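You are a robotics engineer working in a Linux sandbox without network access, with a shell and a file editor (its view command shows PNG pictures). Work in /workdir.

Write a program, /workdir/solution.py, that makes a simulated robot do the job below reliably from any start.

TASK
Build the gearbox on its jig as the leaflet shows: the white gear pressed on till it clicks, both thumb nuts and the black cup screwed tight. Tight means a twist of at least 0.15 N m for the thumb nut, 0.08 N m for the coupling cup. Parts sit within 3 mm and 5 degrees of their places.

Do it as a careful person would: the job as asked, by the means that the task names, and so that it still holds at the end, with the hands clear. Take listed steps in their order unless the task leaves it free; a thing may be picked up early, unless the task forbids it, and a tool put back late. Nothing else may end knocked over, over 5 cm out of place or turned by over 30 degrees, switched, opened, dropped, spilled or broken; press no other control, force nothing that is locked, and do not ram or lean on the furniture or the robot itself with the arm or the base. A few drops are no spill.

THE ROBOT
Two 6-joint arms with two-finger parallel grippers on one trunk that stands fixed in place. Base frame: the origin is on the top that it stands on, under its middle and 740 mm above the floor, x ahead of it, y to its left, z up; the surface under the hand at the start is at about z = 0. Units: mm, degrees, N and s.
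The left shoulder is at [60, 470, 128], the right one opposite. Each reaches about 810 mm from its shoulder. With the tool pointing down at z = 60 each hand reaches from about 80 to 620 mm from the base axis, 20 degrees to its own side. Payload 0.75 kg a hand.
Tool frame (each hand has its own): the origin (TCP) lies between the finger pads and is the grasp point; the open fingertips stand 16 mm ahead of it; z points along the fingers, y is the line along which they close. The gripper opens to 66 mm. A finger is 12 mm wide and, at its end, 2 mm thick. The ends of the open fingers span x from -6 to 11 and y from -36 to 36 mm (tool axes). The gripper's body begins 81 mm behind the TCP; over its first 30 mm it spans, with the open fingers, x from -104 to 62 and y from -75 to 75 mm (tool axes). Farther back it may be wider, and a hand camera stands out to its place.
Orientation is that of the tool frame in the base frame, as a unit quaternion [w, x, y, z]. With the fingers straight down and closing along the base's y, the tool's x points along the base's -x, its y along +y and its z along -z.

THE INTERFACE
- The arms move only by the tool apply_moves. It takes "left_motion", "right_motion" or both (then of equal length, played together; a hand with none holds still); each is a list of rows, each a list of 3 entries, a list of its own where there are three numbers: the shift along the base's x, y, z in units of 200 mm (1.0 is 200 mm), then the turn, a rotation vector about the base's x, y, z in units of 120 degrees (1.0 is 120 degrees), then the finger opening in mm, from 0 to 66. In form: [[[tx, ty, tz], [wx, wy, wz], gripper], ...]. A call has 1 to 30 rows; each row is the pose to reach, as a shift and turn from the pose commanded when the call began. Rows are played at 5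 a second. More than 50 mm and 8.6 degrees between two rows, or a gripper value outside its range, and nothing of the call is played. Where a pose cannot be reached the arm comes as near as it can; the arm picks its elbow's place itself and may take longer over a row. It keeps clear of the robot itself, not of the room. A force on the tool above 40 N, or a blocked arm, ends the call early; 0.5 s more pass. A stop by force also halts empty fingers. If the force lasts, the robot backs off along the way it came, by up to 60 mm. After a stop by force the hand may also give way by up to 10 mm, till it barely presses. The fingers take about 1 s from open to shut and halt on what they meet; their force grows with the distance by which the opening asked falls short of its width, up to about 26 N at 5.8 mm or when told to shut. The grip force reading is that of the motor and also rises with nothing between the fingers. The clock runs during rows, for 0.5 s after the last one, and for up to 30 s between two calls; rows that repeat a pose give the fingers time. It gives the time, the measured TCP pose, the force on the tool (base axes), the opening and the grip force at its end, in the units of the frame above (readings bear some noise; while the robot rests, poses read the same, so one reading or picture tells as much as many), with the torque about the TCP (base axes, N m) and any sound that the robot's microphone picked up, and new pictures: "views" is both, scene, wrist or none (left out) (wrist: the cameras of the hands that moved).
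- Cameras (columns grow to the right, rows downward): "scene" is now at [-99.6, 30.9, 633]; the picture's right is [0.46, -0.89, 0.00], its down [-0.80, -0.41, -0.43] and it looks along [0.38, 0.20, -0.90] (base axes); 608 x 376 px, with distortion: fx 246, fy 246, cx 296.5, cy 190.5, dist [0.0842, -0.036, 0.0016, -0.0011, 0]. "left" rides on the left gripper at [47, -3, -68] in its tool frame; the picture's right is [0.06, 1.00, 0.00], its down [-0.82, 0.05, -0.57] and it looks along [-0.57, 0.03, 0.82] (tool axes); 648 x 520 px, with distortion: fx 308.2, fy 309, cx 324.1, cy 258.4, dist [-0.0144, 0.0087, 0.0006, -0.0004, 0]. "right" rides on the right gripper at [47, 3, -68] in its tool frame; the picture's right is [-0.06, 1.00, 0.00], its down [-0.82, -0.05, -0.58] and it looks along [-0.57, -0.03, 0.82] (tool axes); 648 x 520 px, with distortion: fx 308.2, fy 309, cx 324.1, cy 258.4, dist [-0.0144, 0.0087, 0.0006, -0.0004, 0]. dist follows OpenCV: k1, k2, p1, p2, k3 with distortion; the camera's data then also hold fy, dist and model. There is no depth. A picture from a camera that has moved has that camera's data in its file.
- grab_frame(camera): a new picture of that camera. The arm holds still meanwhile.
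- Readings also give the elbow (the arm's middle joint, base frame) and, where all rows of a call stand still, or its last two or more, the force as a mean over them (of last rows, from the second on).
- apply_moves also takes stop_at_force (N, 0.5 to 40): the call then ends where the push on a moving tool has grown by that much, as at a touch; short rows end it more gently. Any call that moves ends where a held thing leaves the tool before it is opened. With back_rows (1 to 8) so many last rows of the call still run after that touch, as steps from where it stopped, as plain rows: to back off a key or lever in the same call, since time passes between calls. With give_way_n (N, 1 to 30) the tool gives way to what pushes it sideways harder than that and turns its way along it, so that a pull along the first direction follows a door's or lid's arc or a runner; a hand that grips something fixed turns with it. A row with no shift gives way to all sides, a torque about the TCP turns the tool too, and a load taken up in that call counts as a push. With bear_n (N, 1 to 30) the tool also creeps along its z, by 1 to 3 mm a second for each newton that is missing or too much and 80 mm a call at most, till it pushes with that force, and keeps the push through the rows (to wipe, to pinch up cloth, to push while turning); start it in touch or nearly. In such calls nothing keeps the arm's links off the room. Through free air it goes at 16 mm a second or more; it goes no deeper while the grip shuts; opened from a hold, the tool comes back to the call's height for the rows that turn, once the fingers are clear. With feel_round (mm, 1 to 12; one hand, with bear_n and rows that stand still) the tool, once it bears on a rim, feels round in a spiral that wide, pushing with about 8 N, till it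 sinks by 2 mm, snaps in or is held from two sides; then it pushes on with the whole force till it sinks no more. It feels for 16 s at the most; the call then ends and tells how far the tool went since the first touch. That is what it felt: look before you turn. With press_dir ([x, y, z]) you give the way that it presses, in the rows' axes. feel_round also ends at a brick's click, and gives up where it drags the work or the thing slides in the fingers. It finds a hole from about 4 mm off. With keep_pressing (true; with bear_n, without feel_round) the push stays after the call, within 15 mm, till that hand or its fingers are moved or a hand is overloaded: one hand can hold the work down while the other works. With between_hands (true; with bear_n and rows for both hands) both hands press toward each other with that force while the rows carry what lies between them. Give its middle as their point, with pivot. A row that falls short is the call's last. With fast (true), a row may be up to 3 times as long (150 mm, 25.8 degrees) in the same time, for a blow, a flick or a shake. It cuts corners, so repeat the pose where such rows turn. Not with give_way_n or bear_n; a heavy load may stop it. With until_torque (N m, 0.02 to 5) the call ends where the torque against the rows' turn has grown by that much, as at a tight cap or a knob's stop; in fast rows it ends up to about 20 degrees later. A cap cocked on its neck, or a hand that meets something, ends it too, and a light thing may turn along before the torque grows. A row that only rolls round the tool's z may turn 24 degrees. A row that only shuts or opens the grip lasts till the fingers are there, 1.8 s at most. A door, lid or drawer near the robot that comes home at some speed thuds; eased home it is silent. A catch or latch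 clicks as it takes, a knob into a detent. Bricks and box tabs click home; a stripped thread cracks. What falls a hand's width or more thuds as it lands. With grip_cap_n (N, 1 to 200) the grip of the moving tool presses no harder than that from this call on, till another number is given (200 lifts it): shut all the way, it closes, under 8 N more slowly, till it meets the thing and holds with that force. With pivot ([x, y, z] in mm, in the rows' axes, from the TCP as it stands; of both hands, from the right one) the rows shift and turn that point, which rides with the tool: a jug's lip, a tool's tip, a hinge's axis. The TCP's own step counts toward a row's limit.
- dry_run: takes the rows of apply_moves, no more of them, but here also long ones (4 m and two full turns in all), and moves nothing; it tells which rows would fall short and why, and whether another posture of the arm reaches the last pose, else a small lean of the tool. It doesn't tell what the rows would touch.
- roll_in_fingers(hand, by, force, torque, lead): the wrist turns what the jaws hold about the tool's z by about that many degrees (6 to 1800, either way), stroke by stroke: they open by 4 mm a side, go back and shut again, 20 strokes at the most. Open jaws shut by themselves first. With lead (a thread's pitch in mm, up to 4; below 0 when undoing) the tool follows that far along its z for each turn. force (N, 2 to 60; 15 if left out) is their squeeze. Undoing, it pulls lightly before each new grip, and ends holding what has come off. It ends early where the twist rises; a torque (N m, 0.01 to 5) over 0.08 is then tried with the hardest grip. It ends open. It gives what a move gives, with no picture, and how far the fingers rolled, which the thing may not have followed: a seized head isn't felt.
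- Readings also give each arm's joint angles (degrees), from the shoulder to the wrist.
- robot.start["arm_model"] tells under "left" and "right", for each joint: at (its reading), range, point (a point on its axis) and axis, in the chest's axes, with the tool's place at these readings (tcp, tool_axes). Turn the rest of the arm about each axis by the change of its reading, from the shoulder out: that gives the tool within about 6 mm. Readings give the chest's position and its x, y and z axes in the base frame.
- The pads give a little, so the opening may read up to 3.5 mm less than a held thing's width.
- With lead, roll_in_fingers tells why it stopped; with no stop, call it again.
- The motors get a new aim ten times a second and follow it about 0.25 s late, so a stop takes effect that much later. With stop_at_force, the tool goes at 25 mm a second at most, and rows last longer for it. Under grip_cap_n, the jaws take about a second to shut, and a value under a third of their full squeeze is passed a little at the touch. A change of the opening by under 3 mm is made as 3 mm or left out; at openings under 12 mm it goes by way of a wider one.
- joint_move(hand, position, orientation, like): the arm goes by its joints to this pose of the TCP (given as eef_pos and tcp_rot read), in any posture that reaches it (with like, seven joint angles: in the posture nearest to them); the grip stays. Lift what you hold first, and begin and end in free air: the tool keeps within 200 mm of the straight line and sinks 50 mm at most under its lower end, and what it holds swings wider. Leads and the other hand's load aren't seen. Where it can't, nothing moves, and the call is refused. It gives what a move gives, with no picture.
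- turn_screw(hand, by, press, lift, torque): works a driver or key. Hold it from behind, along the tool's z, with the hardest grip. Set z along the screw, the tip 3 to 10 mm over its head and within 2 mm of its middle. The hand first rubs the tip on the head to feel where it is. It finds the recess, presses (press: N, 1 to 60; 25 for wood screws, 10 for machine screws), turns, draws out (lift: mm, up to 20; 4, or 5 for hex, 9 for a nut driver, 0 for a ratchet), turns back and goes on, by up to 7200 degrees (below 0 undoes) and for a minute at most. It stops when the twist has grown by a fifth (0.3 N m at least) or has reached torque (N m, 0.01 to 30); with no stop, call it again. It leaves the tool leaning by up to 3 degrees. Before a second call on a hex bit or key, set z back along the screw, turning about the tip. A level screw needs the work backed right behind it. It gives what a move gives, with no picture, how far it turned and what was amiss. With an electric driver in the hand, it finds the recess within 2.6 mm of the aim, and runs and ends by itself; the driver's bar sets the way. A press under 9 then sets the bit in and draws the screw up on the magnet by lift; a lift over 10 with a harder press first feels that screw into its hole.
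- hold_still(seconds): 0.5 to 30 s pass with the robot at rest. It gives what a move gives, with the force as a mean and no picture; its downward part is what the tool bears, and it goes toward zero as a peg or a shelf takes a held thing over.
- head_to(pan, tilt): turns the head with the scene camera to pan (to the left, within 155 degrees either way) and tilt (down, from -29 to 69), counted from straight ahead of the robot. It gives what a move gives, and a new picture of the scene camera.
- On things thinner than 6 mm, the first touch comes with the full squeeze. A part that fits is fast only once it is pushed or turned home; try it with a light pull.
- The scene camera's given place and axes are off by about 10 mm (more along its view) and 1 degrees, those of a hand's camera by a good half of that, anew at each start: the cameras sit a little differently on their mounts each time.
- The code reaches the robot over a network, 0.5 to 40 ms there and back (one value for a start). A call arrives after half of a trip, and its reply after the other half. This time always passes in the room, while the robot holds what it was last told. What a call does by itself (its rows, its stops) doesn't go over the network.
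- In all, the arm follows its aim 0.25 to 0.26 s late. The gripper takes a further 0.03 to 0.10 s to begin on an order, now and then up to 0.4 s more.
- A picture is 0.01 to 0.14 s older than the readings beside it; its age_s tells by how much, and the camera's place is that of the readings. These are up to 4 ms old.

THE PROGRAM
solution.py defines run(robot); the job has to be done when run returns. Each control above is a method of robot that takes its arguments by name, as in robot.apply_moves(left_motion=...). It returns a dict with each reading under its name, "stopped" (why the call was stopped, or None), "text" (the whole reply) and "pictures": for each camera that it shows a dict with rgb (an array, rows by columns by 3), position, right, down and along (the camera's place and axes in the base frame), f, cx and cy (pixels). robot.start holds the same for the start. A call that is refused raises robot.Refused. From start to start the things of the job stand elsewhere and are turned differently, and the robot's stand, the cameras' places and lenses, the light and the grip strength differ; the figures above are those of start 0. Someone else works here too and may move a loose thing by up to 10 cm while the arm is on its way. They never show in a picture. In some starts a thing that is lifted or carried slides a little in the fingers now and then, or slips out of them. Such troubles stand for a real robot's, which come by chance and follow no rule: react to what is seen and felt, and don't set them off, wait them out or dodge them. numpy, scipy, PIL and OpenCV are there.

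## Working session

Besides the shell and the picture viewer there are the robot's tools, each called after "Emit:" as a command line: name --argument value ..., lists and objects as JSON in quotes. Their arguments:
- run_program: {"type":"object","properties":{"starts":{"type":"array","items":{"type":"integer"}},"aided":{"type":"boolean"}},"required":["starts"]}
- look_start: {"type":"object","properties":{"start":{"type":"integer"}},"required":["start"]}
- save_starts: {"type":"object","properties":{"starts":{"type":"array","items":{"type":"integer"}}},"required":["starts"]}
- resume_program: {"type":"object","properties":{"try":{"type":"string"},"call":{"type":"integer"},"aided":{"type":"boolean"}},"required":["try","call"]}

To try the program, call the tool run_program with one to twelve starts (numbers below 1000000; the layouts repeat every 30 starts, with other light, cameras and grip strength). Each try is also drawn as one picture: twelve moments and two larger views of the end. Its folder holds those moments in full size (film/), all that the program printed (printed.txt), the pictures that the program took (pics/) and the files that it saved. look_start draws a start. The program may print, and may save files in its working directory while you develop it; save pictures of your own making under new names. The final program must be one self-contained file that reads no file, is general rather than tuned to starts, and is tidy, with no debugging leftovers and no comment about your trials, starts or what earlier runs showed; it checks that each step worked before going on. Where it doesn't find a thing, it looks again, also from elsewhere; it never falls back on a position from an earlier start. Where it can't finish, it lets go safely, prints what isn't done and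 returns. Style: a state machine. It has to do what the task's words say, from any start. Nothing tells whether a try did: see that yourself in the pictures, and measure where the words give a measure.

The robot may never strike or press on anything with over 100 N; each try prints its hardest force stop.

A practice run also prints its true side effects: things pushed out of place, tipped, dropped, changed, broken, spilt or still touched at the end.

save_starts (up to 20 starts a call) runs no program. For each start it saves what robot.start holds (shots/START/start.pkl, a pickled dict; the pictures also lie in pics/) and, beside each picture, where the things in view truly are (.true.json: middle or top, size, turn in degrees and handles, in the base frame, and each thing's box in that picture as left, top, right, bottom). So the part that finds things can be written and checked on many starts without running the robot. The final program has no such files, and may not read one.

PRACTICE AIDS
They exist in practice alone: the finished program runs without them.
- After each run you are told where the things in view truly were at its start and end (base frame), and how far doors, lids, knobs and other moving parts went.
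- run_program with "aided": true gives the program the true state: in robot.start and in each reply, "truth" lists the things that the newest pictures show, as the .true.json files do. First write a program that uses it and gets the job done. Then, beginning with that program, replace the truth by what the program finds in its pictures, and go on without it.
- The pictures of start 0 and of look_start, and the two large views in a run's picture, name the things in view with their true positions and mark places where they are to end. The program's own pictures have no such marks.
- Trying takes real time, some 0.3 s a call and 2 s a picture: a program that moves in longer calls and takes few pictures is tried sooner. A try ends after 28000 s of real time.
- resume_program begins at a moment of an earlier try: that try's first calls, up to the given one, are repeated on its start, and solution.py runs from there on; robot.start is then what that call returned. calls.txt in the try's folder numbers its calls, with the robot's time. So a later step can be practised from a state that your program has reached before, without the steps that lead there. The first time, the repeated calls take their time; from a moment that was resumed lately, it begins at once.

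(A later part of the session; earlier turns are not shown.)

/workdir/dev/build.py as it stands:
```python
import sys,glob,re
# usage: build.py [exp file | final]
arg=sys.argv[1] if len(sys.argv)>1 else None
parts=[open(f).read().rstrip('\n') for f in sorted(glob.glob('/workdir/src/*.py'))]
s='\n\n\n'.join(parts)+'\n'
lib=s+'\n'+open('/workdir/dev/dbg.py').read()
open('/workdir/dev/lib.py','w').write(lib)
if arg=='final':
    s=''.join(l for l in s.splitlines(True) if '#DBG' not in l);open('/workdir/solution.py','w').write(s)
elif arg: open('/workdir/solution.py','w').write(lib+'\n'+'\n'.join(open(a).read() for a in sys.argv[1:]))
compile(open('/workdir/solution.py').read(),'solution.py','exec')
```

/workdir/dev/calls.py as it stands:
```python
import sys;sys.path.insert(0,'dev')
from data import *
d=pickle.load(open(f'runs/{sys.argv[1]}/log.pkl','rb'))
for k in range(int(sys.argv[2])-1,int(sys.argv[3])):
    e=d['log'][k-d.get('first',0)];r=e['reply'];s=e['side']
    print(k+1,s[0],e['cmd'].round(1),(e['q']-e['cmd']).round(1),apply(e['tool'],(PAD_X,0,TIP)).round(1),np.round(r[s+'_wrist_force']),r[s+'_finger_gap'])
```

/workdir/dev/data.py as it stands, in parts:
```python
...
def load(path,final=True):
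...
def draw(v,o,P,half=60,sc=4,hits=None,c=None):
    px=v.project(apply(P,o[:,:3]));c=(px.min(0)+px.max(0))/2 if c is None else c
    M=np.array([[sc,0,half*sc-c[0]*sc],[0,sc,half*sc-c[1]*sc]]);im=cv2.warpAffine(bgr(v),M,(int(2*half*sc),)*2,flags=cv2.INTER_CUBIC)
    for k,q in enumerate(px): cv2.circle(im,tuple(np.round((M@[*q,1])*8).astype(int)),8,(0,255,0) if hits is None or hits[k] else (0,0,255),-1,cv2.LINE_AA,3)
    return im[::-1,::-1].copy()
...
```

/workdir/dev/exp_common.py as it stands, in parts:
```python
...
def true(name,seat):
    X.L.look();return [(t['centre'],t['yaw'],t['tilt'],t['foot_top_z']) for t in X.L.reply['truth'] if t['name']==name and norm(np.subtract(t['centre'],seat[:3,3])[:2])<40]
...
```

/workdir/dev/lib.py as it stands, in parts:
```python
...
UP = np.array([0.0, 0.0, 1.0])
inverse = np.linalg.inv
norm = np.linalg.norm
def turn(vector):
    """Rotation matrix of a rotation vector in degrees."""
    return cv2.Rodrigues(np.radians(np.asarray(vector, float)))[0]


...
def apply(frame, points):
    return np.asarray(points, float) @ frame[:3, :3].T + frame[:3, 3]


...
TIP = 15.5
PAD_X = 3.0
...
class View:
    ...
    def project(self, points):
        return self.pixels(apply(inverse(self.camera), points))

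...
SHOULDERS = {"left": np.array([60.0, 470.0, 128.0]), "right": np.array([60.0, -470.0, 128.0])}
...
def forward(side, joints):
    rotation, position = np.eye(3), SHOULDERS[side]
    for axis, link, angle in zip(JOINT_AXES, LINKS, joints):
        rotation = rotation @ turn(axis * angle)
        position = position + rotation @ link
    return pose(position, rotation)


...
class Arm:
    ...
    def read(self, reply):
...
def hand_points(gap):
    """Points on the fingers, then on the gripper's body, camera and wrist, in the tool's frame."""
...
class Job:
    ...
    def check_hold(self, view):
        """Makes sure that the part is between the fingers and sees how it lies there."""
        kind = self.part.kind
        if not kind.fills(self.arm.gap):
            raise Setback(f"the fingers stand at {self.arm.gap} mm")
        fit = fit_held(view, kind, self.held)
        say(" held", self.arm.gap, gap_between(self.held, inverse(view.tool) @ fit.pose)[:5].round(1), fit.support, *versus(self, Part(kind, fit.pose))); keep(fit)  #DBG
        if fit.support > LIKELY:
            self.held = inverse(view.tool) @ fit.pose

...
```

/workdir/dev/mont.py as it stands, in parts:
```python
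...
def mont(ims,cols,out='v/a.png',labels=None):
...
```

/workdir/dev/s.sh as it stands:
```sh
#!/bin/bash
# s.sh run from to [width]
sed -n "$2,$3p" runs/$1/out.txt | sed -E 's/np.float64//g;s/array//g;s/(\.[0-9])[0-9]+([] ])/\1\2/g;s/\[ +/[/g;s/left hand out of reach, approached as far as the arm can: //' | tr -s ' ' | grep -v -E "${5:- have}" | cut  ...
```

```bash
cd /workdir && dev/s.sh 040_start64 95 222 180 | head -48; echo; dev/s.sh 040_start65 334 400 180 | head -50
```

```text
[174] DROP input shaft [10. 34. 86.]
[176] SETBACK test drop
[176] ## recover input shaft 403.9
[178] ## check input shaft 406.6
[180] jig [0.1 0.0 0.0 -0. -0.0 0.0] 0.9 0.75
[182] jig [-0.0 0.4 -0.1 0.0 -0.0 0.0] 0.8 0.64
[182] check [-1.0 -0.0 5.8] 0.7 0.2 input shaft [326. 240. 57.] 1 1.0 | err [-72.1 -31.3 48.7] tilt 97 [-7.0, 24.0] 
[185] jig [0.1 0.2 0.4 0.0 -0.0 -0.0] 0.9 0.56
[185] check [-1.0 0.5 12.9] 0.6 0.2 input shaft [325. 241. 64.] 1 1.0 | err [-72.2 -29.8 55.9] tilt 97 [-7.0, 24.0] 
[185] ## search input shaft 420.4
[193] ## pick input shaft 440.1
[193] plan left [-29. 404. -107. -165. -10. 38. 0.] 25 input shaft [399. 271. 8.] 96 0.5 | err [1.7 -0.1 0.2] tilt 97 [-7.0, 24.0] 
[196] close [(([-4.7, -1.4, 3.1, -0. , 0. , 0.5]), (0.47), 8)] input shaft [395. 270. 11.] 96 1.0 | err [-3. -1.3 3.2] tilt 97 [-7.0, 24.0] 
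[196] ## search input shaft 480.5
[204] ## pick input shaft 500.4
[204] SETBACK no hand gets at the part
[204] ## recover input shaft 500.4
[206] ## search input shaft 533.0
[216] ## pick input shaft 560.5
[216] plan left [-29. 402. -107. -165. -10. 38. 0.] 25 input shaft [398. 270. 8.] 96 0.5 | err [-0. -0.5 0.2] tilt 97 [-7.0, 24.0] 
[219] close [(([-3.5, -1.3, 2.8, 0. , -0.2, 0.7]), (0.44), 5)] input shaft [394. 269. 11.] 96 1.0 | err [-3.5 -1.7 3. ] tilt 97 [-7.0, 24.0] 
[219] ## search input shaft 600.6
[227] ## pick input shaft 620.5
[227] SETBACK no hand gets at the part
[227] ## recover input shaft 620.5
[229] ## search input shaft 653.0
[238] ## pick input shaft 678.7
[238] plan left [-29. 403. -107. -165. -10. 38. 0.] 25 input shaft [398. 270. 8.] 96 0.5 | err [0.4 -0.7 0.2] tilt 97 [-7.0, 24.0] 
[242] close [(([-1.3, -0.6, 3.5, 0. , 0.1, 0.7]), (0.46), 7)] input shaft [397. 270. 12.] 96 1.0 | err [-0.9 -1.1 3.7] tilt 97 [-7.0, 24.0] 
[242] ## search input shaft 720.3
[250] ## pick input shaft 740.4
[250] SETBACK no hand gets at the part
[250] ## recover input shaft 740.4
[252] ## search input shaft 772.9
[261] ## pick input shaft 798.1
[261] plan left [-29. 402. -107. -164. -11. 37. 0.] 25 input shaft [398. 270. 8.] 96 0.5 | err [0. -0.5 0.2] tilt 97 [-7.0, 24.0] 
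[264] close [(([-3.5, -1.1, 2.7, 0. , -0. , 0.1]), (0.45), 6)] input shaft [394. 269. 11.] 96 1.0 | err [-3.5 -1.6 2.9] tilt 97 [-7.0, 24.0] 
[264] ## search input shaft 838.6
[272] ## pick input shaft 858.9
[272] plan left [-29. 402. -107. -165. -10. 38. 0.] 25 input shaft [398. 271. 8.] 96 0.5 | err [0.2 -0.5 0.2] tilt 97 [-7.0, 24.0] 
[276] close [(([-2.8, -1.1, 3.2, 0. , -0. , 0.9]), (0.39), -1)] input shaft [395. 270. 11.] 96 1.0 | err [-2.7 -1.4 3.3] tilt 97 [-7.0, 24.0] 
[276] ## search input shaft 900.5
[284] ## pick input shaft 920.7
[284] SETBACK no hand gets at the part
[284] ## recover input shaft 920.7
[286] ## search input shaft 953.2

[765] DROP black cup [-8. -43. 87.]
[767] SETBACK test drop
[767] ## recover black cup 1486.9
[769] ## search black cup 1489.6
[778] ## pick black cup 1511.2
[778] plan left [-53. 344. -108. -135. -11. 11. 0.] 27 cup [263. 191. 9.] 90 0.9 | err [0.8 -0.1 -0.8] tilt 90 [0.0, 19.0] 
[781] close [(([-1. , -0.9, -0.5, 0. , -0. , 0.1]), (0.91), 46), (([-0.9, -0.7, -0.5, 0. , -0. , 0.1]), (0.69), 26)] cup [261. 190. 9.] 90 1.0 | err [-0.2 -1. -1.3] tilt 90 [0.0, 1
[794] SETBACK the fingers don't get down beside the part
[794] ## recover black cup 1548.9
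[796] ## search black cup 1552.8
[804] ## pick black cup 1571.7
[804] plan left [-53. 343. -108. -135. -11. 11. 0.] 27 cup [262. 191. 9.] 90 0.9 | err [0.2 -0.3 -0.9] tilt 90 [0.0, 19.0] 
[807] close [(([-0.1, -0.7, 0.4, 0.1, -0.1, 0.1]), (0.9), 45), (([0.1, -0.6, 0.4, 0.1, -0.1, 0.3]), (0.69), 26)] cup [262. 190. 10.] 90 1.0 | err [0.1 -1.1 -0.5] tilt 90 [0.0, 19.0
[822] SETBACK the fingers don't get down beside the part
[822] ## recover black cup 1614.2
[824] ## search black cup 1618.1
[832] ## pick black cup 1638.0
[832] plan left [-53. 342. -110. 44. -6. 6. 0.] 27 cup [259. 190. 9.] 90 0.9 | err [-0. 0.3 -0.9] tilt 90 [0.0, 19.0] 
[834] close [(([0. , -0.6, -0.4, -0.1, 0.1, -0.3]), (0.94), 36), (([0.2, -0.5, -0.4, -0.1, 0.1, -0.3]), (0.94), 36)] cup [259. 189. 9.] 90 1.0 | err [0. -0.3 -1.3] tilt 90 [0.0, 19
[840] grasp [0.3 -0.3 -0.6 ]
[843] held 18.3 [1.9 0. -0.3 0. 0.3] 0.9 cup [258. 188. 27.] 90 1.0 | err [-0.4 0.1 -0.7] tilt 90 [18.0, 37.0] 
[843] ## set_down black cup 1658.9
[843] down [-56.0 331.4 -95.7 -30. -20. -34.6 0. ] [245. 195. 32.2] 41.6
[849] ## search black cup 1673.7
[858] ## pick black cup 1696.5
[858] plan left [-56. 323. -113. -210. -21. -36. 0.] 35 cup [253. 193. 9.] 90 0.9 | err [-0.1 0.1 -0.9] tilt 90 [0.0, 19.0] 
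[862] close [(([-0.1, -0.8, -0.2, 0. , 0.1, 1. ]), (0.74), 31), (([-0.3, -0.7, -0.2, 0.1, 0.1, 0.9]), (0.92), 47)] cup [252. 193. 9.] 90 1.0 | err [-0.3 -0.6 -1.1] tilt 90 [0.0, 19
[862] ## pick black cup 1710.5
[862] plan left [-54. 348. -110. -30. 4. 8. -0.] 35 cup [252. 193. 9.] 90 0.9 | err [-0.3 -0.6 -1.1] tilt 90 [0.0, 19.0] 
[865] close [(([0.3, 0.6, -0.5, 0.1, 0.1, 0.1]), (0.92), 35), (([0.5, 0.5, -0.6, 0.1, 0.1, 0.1]), (0.92), 35)] cup [253. 193. 8.] 90 1.0 | err [-0.1 -0. -1.6] tilt 90 [0.0, 19.0] 
[869] grasp [0.5 -0.5 -0.1]
[872] held 18.3 [0.4 0.4 -0.9 -0. 0.8] 0.8 cup [253. 194. 28.] 91 1.0 | err [-0.3 -0.3 -1. ] tilt 90 [19.0, 38.0] 
[872] ## set_down black cup 1730.4
[872] down [-56.0 331.4 -96.5 -30. -20. -34.6 0. ] [245. 195. 31.4] 42.02
[878] ## search black cup 1743.8
[887] ## pick black cup 1766.3
[887] plan left [-56. 331. -107. -31. -22. -36. 0.] 35 cup [253. 190. 9.] 90 0.9 | err [0.3 -0.4 -0.8] tilt 90 [0.0, 19.0] 
[890] close [(([-0.6, 0.6, 1.2, 0.1, 0.1, 1. ]), (0.64), 22), (([-0.9, 0.7, 1.4, 0.1, 0.2, 1. ]), (0.89), 44)] cup [252. 191. 11.] 90 1.0 | err [-0.6 0.3 0.5] tilt 90 [0.0, 19.0] 
[890] ## pick black cup 1775.2
[890] plan left [-55. 343. -108. -210. 3. 5. -0.] 35 cup [252. 191. 11.] 90 0.9 | err [-0.6 0.3 0.5] tilt 90 [0.0, 19.0] 
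[893] close [(([0.5, -0.1, -2.3, -0. , -0.1, 0.2]), (0.97), 51), (([0.7, -0.3, -2.2, -0. , -0. , -0.1]), (0.74), 31)] cup [253. 191. 8.] 90 1.0 | err [-0.2 0.2 -1.8] tilt 90 [0.0, 
[897] grasp [0.4 -0.1 -0.4]
[900] held 18.3 [-0.1 -0. -0.8 0. -0.2] 0.8 cup [252. 190. 29.] 90 1.0 | err [-0.3 0.3 -0.8] tilt 90 [20.0, 40.0] 
[900] ## set_down black cup 1794.8
[900] down [-57.4 343.9 -100.7 -90. 40. -0. 0. ] [245. 180. 27.2] 44.47
[906] ## search black cup 1808.6
[915] ## pick black cup 1830.1
[915] plan left [-56. 325. -107. -90. -36. 0. 0.] 35 cup [244. 192. 9.] 90 0.9 | err [0.3 -1. -0.9] tilt 90 [0.0, 19.0] 
[918] close [(([-0.2, 0.7, 0.6, 0.2, -0. , -0.2]), (0.92), 47), (([-0.2, 0.9, 0.7, 0.3, -0. , -0.2]), (0.7), 27)] cup [244. 193. 10.] 90 1.0 | err [0. -0.4 -0.3] tilt 90 [0.0, 19.0
[924] grasp [-0.4 0.0 -0.0]
```

```bash
cd /workdir && export OMP_NUM_THREADS=1; python dev/build.py; python dev/calls.py 040_start65 781 790; cat dev/sf.py; cat dev/pic.py
```

```text
781 l [-42.4   6.6 117.  -19.4  58.4 103.7] [-0.  -0.5  0.3  0.2  0.5 -0.1] [274.3 202.8  47. ] [-0. -0.  4.] 65.6
782 l [-43.8   8.8 118.6 -20.2  54.5 104.1] [ 0.2 -0.6  0.4  0.1  0.3  0.1] [269.3 197.9  27.1] [ 2. -0.  5.] 26.6
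783 l [-43.6   8.3 118.2 -20.   54.7 103.9] [ 0.1  0.4  0.5 -0.2  0.5  0.3] [268.5 198.1  25.4] [ 6. -6. -1.] 26.6
784 l [-44.6  10.9 119.8 -21.1  51.1 104.7] [ 0.2 -0.5  0.5  0.1  0.2  0. ] [265.6 194.8   8.6] [1. 0. 6.] 26.6
785 l [-44.5  10.8 119.6 -21.1  50.8 104.6] [-0.  -0.3  0.6  0.1  0.1 -0.6] [266.1 193.2   7.9] [ 2. -2.  6.] 26.6
786 l [-44.5  10.8 119.6 -21.1  50.8 104.6] [ 0.  -0.1  0.4  0.   0.3 -0.7] [266.1 192.9   7.9] [ 2. -1. 12.] 26.4
787 l [-44.5  10.8 119.6 -21.1  50.8 104.6] [ 0.1 -0.2  0.5 -0.2  0.  -0.4] [266.6 192.2   8. ] [-1. -0. 15.] 26.4
788 l [-44.5  10.8 119.6 -21.1  50.8 104.6] [-0.1 -0.1  0.4  0.4  0.1 -0.4] [266.8 192.7   7.5] [-2.  3. 18.] 26.1
789 l [-44.5  10.8 119.6 -21.1  50.8 104.6] [-0.1  0.   0.3  0.   0.4 -0.4] [266.4 192.1   7.8] [-2.  1. 19.] 26.4
790 l [-44.5  10.8 119.6 -21.1  50.8 104.6] [-0.1 -0.   0.4  0.1  0.2 -0.2] [266.3 192.1   7.6] [-3.  2. 22.] 26.4
import sys;sys.path.insert(0,'dev')
from data import *
import lib
# sf.py cols size pad run:call[,call..] ...   (call ending in n: no overlay)
cols,size,pad=map(int,sys.argv[1:4]);ims=[];lab=[];BYO={k.outline.__name__:k for k in KINDS.values()}
for a in sys.argv[4:]:
    run,calls=a.split(':');d=load(run if '_' in run else sorted(glob.glob(f'runs/*_start{run}'))[-1][5:])
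    for c in calls.split(','):
        i=[k for k,v in enumerate(d['V']) if v.call+d.get('first',0)==int(c.rstrip('n'))][0];v=d['V'][i]
        if 'fits' in v.extra: n,Ps=v.extra['fits'][-1];P=Ps[-1]
        else: n,Ps=d['V'][i+1].extra['fits'][-1];P=Ps[0]
        k=BYO[n];o=k.outline(apply(inverse(P),v.camera[:3,3]));px=v.project(apply(P,k.corners));half=np.ptp(px,axis=0).max()/2+pad
        o=o[v.sees(apply(P,o[:,:3]),[(P,k.solids)])];print(a[:12],c,'axis',np.degrees(P[:2,2]))
        ims.append(draw(v,o[:0] if c.endswith('n') else o,P,half,size/2/half,c=(px.min(0)+px.max(0))/2)[:size,:size]);lab.append(run+':'+c)
mont(ims,cols,'v/a.png',lab)
import sys;sys.path.insert(0,'dev')
from data import *
d=load(sys.argv[1]);V={v.call+d.get('first',0):v for v in d['V']};ims=[]
for c in map(int,sys.argv[3:]):
    c=min(V,key=lambda k:abs(k-c));print(c,V[c].tag,V[c].gap,V[c].tool[:3,3].round());ims.append(cv2.resize(bgr(V[c]),None,fx=float(sys.argv[2]),fy=float(sys.argv[2]),interpolation=cv2.INTER_AREA))
cv2.imwrite('v/a.png',np.hstack(ims))
```

```bash
cd /workdir && export OMP_NUM_THREADS=1; python dev/sf.py 3 380 70 040_start65:781 040_start64:196,242
```

```text
040_start65: 781 axis [40.78 40.25]
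040_start64: 196 axis [54.78 15.69]
040_start64: 242 axis [54.79 15.63]
```

View /workdir/v/a.png

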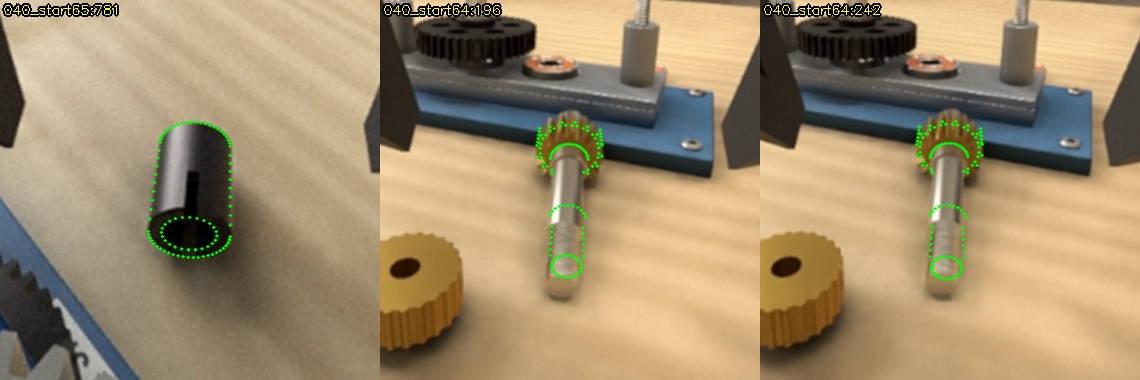

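```bash
cd /workdir && export OMP_NUM_THREADS=1; cat > dev/t23.py <<'E'
import sys;sys.path.insert(0,'dev')
from data import *
ims=[];lab=[]
for s in (61,63,66,75,79):
    d=load(f'040_start{s}');V=[v for v in d['V'] if v.tag=='search bridge']
    t=[t for v in V[:4] for t in v.truth if t['name']=='bearing bridge']
    print(s,len(V),[v.call for v in V[:5]],t[:1],d['jig'][:2,3].round())
    t=[t for v in V for t in v.truth if t['name']=='bearing bridge'][0];c=apply(d['W'],t['centre'])
    for v in V[:3]:
        ims.append(draw(v,np.zeros((0,7)),np.eye(4),140,1.05,c=v.project(c[None])[0])[:290,:290]);lab.append(f'{s}:{v.call}')
ims=[ims[3*j+i] for i in range(3) for j in range(5)];lab=[lab[3*j+i] for i in range(3) for j in range(5)]
mont(ims,5,'v/a.png',lab)
E
python dev/t23.py; grep -h "DROP bridge" runs/0[34]*/out.txt | wc -l;  grep -l "search bridge" runs/0[2-4]*/out.txt
```

```text
61 69 [233, 235, 237, 239, 243] [{'name': 'bearing bridge', 'centre': [298.0, 55.0, 15.0], 'size': [144.0, 38.0, 12.0], 'yaw': -122.0, 'tilt': 0, 'foot_top_z': [9.0, 21.0]}] [334. 227.]
63 61 [238, 240, 242, 244, 248] [{'name': 'bearing bridge', 'centre': [409.0, 267.0, 13.0], 'size': [144.0, 38.0, 12.0], 'yaw': -70.0, 'tilt': 162, 'foot_top_z': [-2.0, 28.0]}] [326. 270.]
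66 61 [243, 245, 247, 249, 253] [{'name': 'bearing bridge', 'centre': [382.0, 165.0, 42.0], 'size': [144.0, 38.0, 12.0], 'yaw': -43.0, 'tilt': 31, 'foot_top_z': [0.0, 84.0]}] [334. 218.]
75 65 [497, 499, 501, 503, 506] [{'name': 'bearing bridge', 'centre': [441.0, 144.0, 6.0], 'size': [144.0, 38.0, 12.0], 'yaw': -73.0, 'tilt': 180, 'foot_top_z': [0.0, 12.0]}] [324. 217.]
79 61 [250, 252, 254, 256, 259] [{'name': 'bearing bridge', 'centre': [489.0, 224.0, 6.0], 'size': [144.0, 38.0, 12.0], 'yaw': -76.0, 'tilt': 180, 'foot_top_z': [0.0, 12.0]}] [335. 214.]
7
runs/028_start0/out.txt
runs/029_start21/out.txt
runs/029_start8/out.txt
runs/032_start15/out.txt
runs/033_start12/out.txt
runs/033_start22/out.txt
runs/033_start25/out.txt
runs/036_start32/out.txt
runs/040_start61/out.txt
runs/040_start63/out.txt
runs/040_start65/out.txt
runs/040_start66/out.txt
runs/040_start69/out.txt
runs/040_start75/out.txt
runs/040_start76/out.txt
runs/040_start79/out.txt
```

View /workdir/v/a.png

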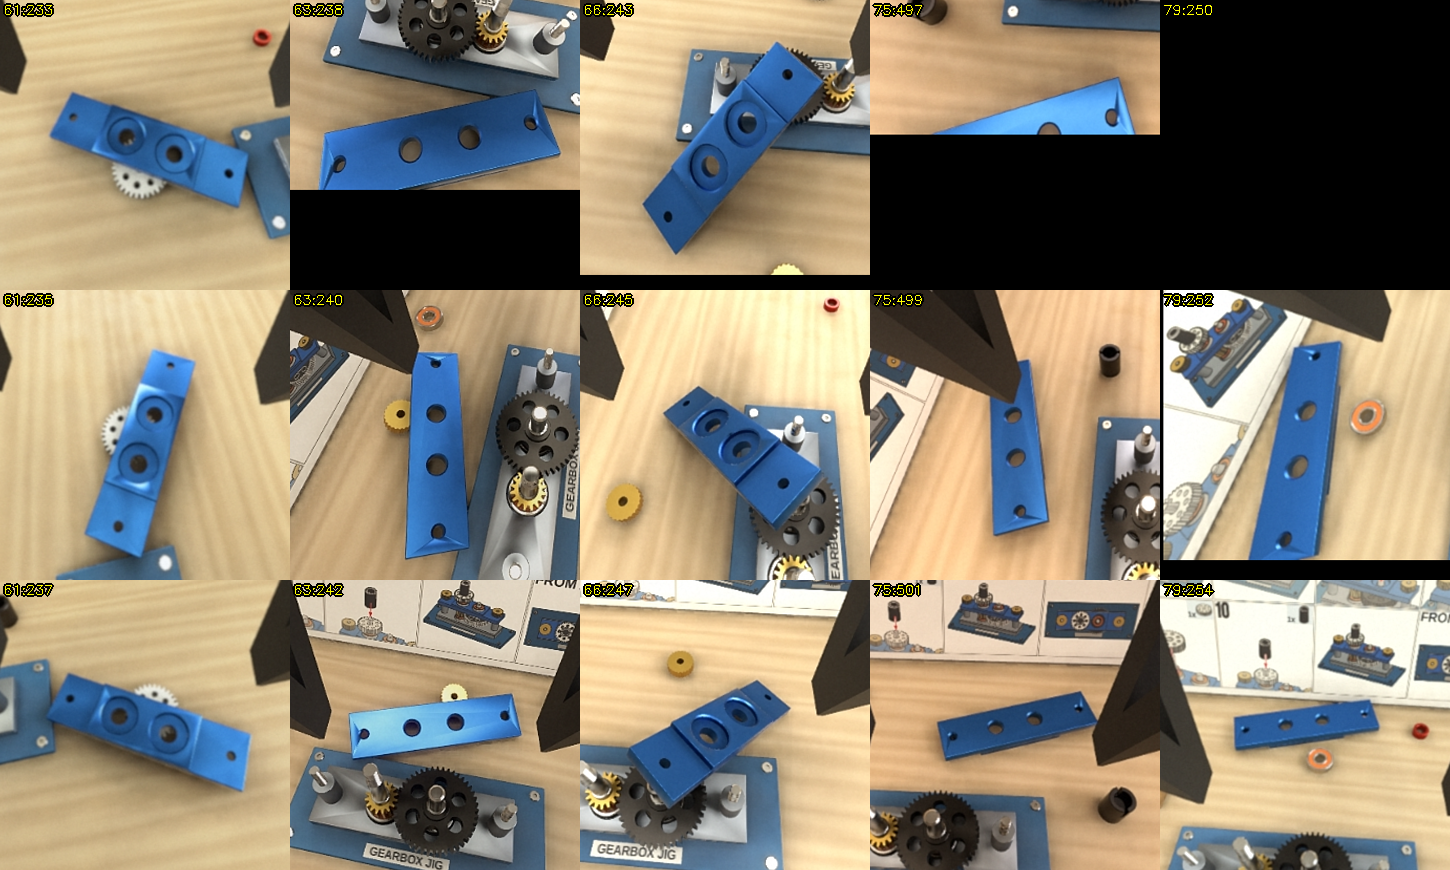

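```bash
cd /workdir && export OMP_NUM_THREADS=1; cat > dev/t24.py <<'E'
import sys;sys.path.insert(0,'dev')
from data import *
import re
n=0
for f in sorted(glob.glob('runs/0[23]*/out.txt')):
    if f[5:8]<'027': continue
    L=open(f).read().splitlines();tag='';n+=1;d=None
    for i,l in enumerate(L):
        if '##' in l: prev=tag;tag=l;c0=int(l[1:l.index(']')])
        if 'SETBACK' in l and ('left the tool' in l or 'fingers stand' in l):
            c=int(l[1:l.index(']')])
            d=d or pickle.load(open(f.replace('out.txt','log.pkl'),'rb'))
            e=d['log'][c-1-d.get('first',0)];p=apply(inverse(d['cal'][0])@e['tool'],(PAD_X,0,TIP))
            print(f[5:-8],tag[tag.index('##')+3:][:32],c-c0,l[l.index('SETBACK')+8:][:34],p.round(),'|',open(f.replace('out.txt','printed.txt')).read().strip().splitlines()[-1][:25])
print(n)
E
python dev/t24.py
```

```text
028_start0 fit bridge 420.5 1 stopped in row 5 (left hand): the  [-106. -248.   43.] | Not done: spacer, white g
028_start23 set_down upper output bearing 12 1 stopped in row 9 (left hand): the  [-103.  -70.   10.] | Not done: upper input bea
029_start0 screw second thumb nut 671.4 54 stopped in row 6 (left hand): the  [ 17. -50.  59.] | The gearbox is built.
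029_start14 screw black cup 1150.2 21 stopped in row 11 (right hand): th [ 0. 24. 98.] | The gearbox is built.
029_start21 fit bridge 449.9 1 stopped in row 7 (left hand): the  [-123.  -99.   23.] | The gearbox is built.
029_start24 fit black cup 1362.4 1 stopped in row 7 (left hand): the  [-36. -50.  96.] | The gearbox is built.
029_start8 screw black cup 1394.7 44 stopped in row 6 (left hand): the  [ 16.  22. 100.] | The gearbox is built.
033_start18 screw black cup 1349.5 55 stopped in row 30 (left hand): the [-11.   9.  95.] | The gearbox is built.
033_start19 screw first thumb nut 519.2 59 stopped in row 16 (left hand): the [18. 56. 62.] | The gearbox is built.
033_start19 screw second thumb nut 728.8 65 stopped in row 19 (left hand): the [ 13. -75.  60.] | The gearbox is built.
033_start19 screw second thumb nut 913.0 31 stopped in row 22 (left hand): the [  2. -79.  62.] | The gearbox is built.
033_start19 screw second thumb nut 977.4 11 stopped in row 20 (left hand): the [ 11. -76.  59.] | The gearbox is built.
033_start20 screw first thumb nut 516.6 74 stopped in row 22 (left hand): the [ 8. 45. 61.] | The gearbox is built.
033_start29 fit first thumb nut 517.0 1 stopped in row 9 (left hand): the  [-1. 62. 83.] | Not done: first thumb nut
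033_start9 screw first thumb nut 545.1 67 stopped in row 17 (left hand): the [15. 48. 59.] | The gearbox is built.
033_start9 screw first thumb nut 685.0 19 stopped in row 17 (left hand): the [14. 48. 59.] | The gearbox is built.
033_start9 screw first thumb nut 765.7 10 stopped in row 14 (left hand): the [19. 58. 62.] | The gearbox is built.
60
```

```bash
cd /workdir && export OMP_NUM_THREADS=1; cat > dev/t25.py <<'E'
import sys;sys.path.insert(0,'dev')
from data import *
def arm_room(side,q):
    P=apply(forward(side,q),hand_points(30))-SHOULDERS[side];e=turn(q[0]*UP)@turn((0,q[1],0))
    L=P@e;t=L[:,2].clip(-128,300);d=norm(L-t[:,None]*UP,axis=1);return d.min(),hand_points(30)[d.argmin()],L[d.argmin()].round()
bad=[];ok=[]
for f in ['runs/040_start75','runs/033_start11']+sorted(glob.glob('runs/036*'))+['runs/040_start65','runs/040_start68']:
    d=pickle.load(open(f+'/log.pkl','rb'))
    for k,e in enumerate(d['log']):
        if e['q'][2]>125 or 'meet' in e['reply']['text']:(bad if 'meet' in e['reply']['text'] else ok).append((arm_room(e['side'],e['q']),f[5:],k+1,e['q'].round()))
for b in bad[::7]+bad[-1:]: print('bad',round(b[0][0]),*b[0][1:],*b[1:])
ok=[o for o in ok if o[1]!='040_start75'];ok.sort(key=lambda b:b[0][0])
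for b in ok[:40:5]: print('ok',round(b[0][0]),*b[0][1:],*b[1:])
E
python dev/t25.py; dev/s.sh 040_start77 292 330 150 " have| jig " | head -30;  dev/s.sh 040_start64 118 128 150 "xx" | grep "input shaft"
```

```text
bad 48 [-105.  -21.  -96.] [ 47.  -9. -89.] 040_start75 137 [-55. -37. 162.  45.  34.  99.]
bad 47 [-105.  -21.  -96.] [ 46. -12. -89.] 040_start75 145 [-54. -37. 162.  44.  33.  99.]
bad 47 [-105.  -21.  -96.] [ 45. -12. -89.] 040_start75 152 [-54. -37. 162.  44.  33.  99.]
bad 41 [-105.  -21.  -96.] [ 37. -18. -79.] 040_start75 175 [-57. -39. 162.  35.  36. 108.]
bad 41 [-105.  -21.  -96.] [ 37. -18. -79.] 040_start75 182 [-57. -39. 162.  35.  36. 108.]
bad 59 [-105.  -21.  -96.] [  55.  -20. -101.] 040_start75 213 [-57. -36. 163.  50.  34.  82.]
bad 75 [-105.   21.  -96.] [  73.   13. -100.] 040_start75 326 [-17. -29. 160. -52.  40. -79.]
bad 74 [-105.   21.  -96.] [  73.   13. -100.] 040_start75 333 [-17. -29. 160. -52.  40. -79.]
bad 66 [-105.   21.  -96.] [ 60.  26. -91.] 040_start75 353 [-12. -34. 161. -42.  41. -86.]
bad 74 [-105.   21.  -96.] [  71.   20. -102.] 040_start75 373 [-18. -29. 161. -51.  40. -75.]
bad 73 [-105.   21.  -96.] [  70.   20. -103.] 040_start75 380 [-18. -29. 161. -51.  40. -75.]
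bad 59 [-105.   21.  -96.] [ 48.  34. -85.] 040_start75 411 [-17. -36. 162. -35.  39. -94.]
bad 283 [  30.   75. -111.] [282. -23. 147.] 033_start11 700 [ 97.   9. 101. -33.  78. -41.]
ok 60 [ 62. -21. -62.] [ 60.  -9. -54.] 036_start51 132 [-86. -32. 155.   3.  58.   3.]
ok 67 [ 10.  -17.   15.5] [  66.   -6. -134.] 036_start51 134 [-86. -35. 152.   3.  64.   3.]
ok 69 [10.  15.  15.5] [  67.   13. -134.] 036_start37 120 [-63. -26. 152.  -0.  63.  -3.]
ok 71 [10.  15.  15.5] [  69.   14. -120.] 036_start37 123 [-63. -29. 149.  -0.  69.  -4.]
ok 74 [10.  15.  15.5] [  73.   11. -118.] 036_start37 114 [-63. -29. 149.  -1.  70.  -3.]
ok 77 [ 62.   0. -62.] [ 77.   3. -65.] 036_start32 71 [-59. -26. 153.   1.  53.   1.]
ok 81 [ 62.   0. -62.] [ 81.   1. -60.] 036_start32 63 [-60. -26. 152.   1.  55.  -1.]
ok 84 [ 62.  21. -62.] [ 83.  -6. -53.] 036_start43 116 [-45. -27. 151.  -3.  57. -16.]
[641] DROP white gear [-29. -63. 87.]
[643] SETBACK test drop
[643] ## recover white gear 1244.0
[645] ## search white gear 1246.6
[654] ## pick white gear 1268.2
[654] plan left [-55. 383. -110. -15. 0. -0. 0.] 57 white gear [275. 155. 4.] 0 1.0 | err [-0.1 -0.3 -0.8] tilt 180 [0.0, 9.0] 
[656] close [(([-1. , 0.4, 0.8, -0. , -0.1, -0. ]), (1.0), 62)] white gear [274. 156. 5.] 0 1.0 | err [-1.1 0.1 -0. ] tilt 180 [0.0, 9.0] 
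[659] grasp [-0.4 0.1 0.4]
[662] held 40.3 [0.4 0.2 -0.1 -0.1 -0.7] 1.0 white gear [273. 157. 24.] 1 1.0 | err [-0.6 -0. 0.2] tilt 180 [19.0, 28.0] 
[662] ## fit white gear 1287.7
[665] held 40.3 [0.1 0. -0.1 0. 0.2] 1.0 white gear [345. 244. 101.] 0 1.0 | err [-0.1 0.5 0.9] tilt 179 [95.0, 105.0] 
[666] over 19 [-0.1 0.2 21.0]
[667] dip [-0.3 1.0 18.4] [-4.4 5. -0.4]
[668] scr [-0.5 -0. 14.3] [0.8 0.6 2.9]
[669] scr [-0.5 0.4 8.4] [-0.9 1. 2.9]
[670] scr [0.1 0.4 4.1] [-2.1 1.4 2.1]
[672] ## check white gear 1312.4
[676] check [-0.2 0.4 0.1] 0.2 0.9 white gear [343. 245. 75.] 0 1.0 | err [-0.3 0.3 -0.5] tilt 180 [70.0, 79.0] 
[676] ## press white gear 1318.3
[682] press 8 [-0.5 0.5 0.8 -0.0 -0.0 0.0] [-3.7 3.2 4.6] 
[683] press 14 [-0.5 0.6 0.8 -0.1 0.1 0.0] [-4.3 2.8 10. ] 
[684] press 20 [-0.6 0.8 0.7 -0.1 0.1 -0. ] [-0.1 0.5 17.5] 
[685] press 24 [-0.8 0.9 0.7 -0.2 0.1 0.1] [2.9 -1.4 24.5] 
[686] press 28 [-0.8 1.0 0.6 -0.3 0.2 0.1] [4.3 -3. 30.1] 
[687] press 32 [-0.9 1.1 0.6 -0.2 0.2 0.1] [7.1 -4.5 35.1] 
[689] ## check white gear 1352.8
[693] check [-0.3 0.5 0.1] 0.3 0.9 white gear [343. 245. 75.] 0 1.0 | err [-0.4 0.4 -0.5] tilt 180 [70.0, 79.0] 
[693] ## press white gear 1359.1
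[696] press 8 [-0.2 0.7 0.7 0.1 0.1 0.0] [0.6 1. 4.4] 
[697] press 14 [-0.0 0.5 0.8 -0.0 0.1 0.4] [-1.1 2.7 10.8] 
[204] have input shaft [363. 262. 8.] 96 0.5 | err [-34.9 -9.3 0.2] tilt 97 [-7.0, 24.0] 
[204] ## pick input shaft 500.4
```

```bash
cd /workdir && export OMP_NUM_THREADS=1; grep -n "close.*white gear" runs/040_start77/out.txt | head -2 | cut -c1-20; python - <<'E'
import json,glob,collections
c=collections.Counter()
for s in glob.glob('shots/*'):
    seen={}
    for f in glob.glob(s+'/**/*.true.json',recursive=True):
        j=json.load(open(f));j=j if isinstance(j,list) else j.get('things',j)
        for t in j: seen[t['name'],tuple(t.get('centre',()))]=t.get('tilt')
    for (n,_),t in seen.items(): c[n,t]+=1
print(sorted(c.items(),key=str))
E
grep -h "check.*white gear" runs/03[2-9]*/out.txt runs/040*/out.txt | grep -o "tilt [0-9]* .*" | sort | uniq -c; python dev/sf.py 3 400 12 040_start77:633n,656n,676n 2>&1 | tail -1
```

```text
288:[629]  close [(a
300:[656]  close [(a
[(('bearing bridge', 0), 30), (('car leaflet', 0), 21), (('coupling cup', 0), 30), (('drive gear', 0), 30), (('engine cowl', 0), 23), (('front aerofoil', 0), 8), (('gear spacer', 0), 29), (('gearbox leaflet', 0), 8), (('geared output shaft', 0), 26), (('geared output shaft', 33), 4), (('input shaft', 0), 30), (('left side pod', 0), 10), (('red-ringed slick tyre', 90), 28), (('sealed bearing', 0), 120), (('thumb nut', 0), 60), (('yellow-ringed slick tyre', 88), 23)]
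     34 tilt 0 [70.0, 79.0] 
      2 tilt 0 [71.0, 81.0] 
     32 tilt 0 [72.0, 81.0] 
     12 tilt 180 [70.0, 79.0] 
IndexError: list index out of range
```

```bash
cd /workdir && export OMP_NUM_THREADS=1; grep "held.*white gear" runs/040_start77/out.txt | head -2 | cut -c1-20; c=$(grep -m1 "held.*white gear" runs/040_start77/out.txt | sed -E 's/^\[([0-9]+)\].*/\1/'); python dev/sf.py 2 480 10 040_start77:629n,656n,${c}n,662n 2>&1 | tail -1
```

```text
[640]  held 39.9 [-0
[662]  held 40.3 [ 0
040_start77: 662n axis [-0.77 -0.04]
```

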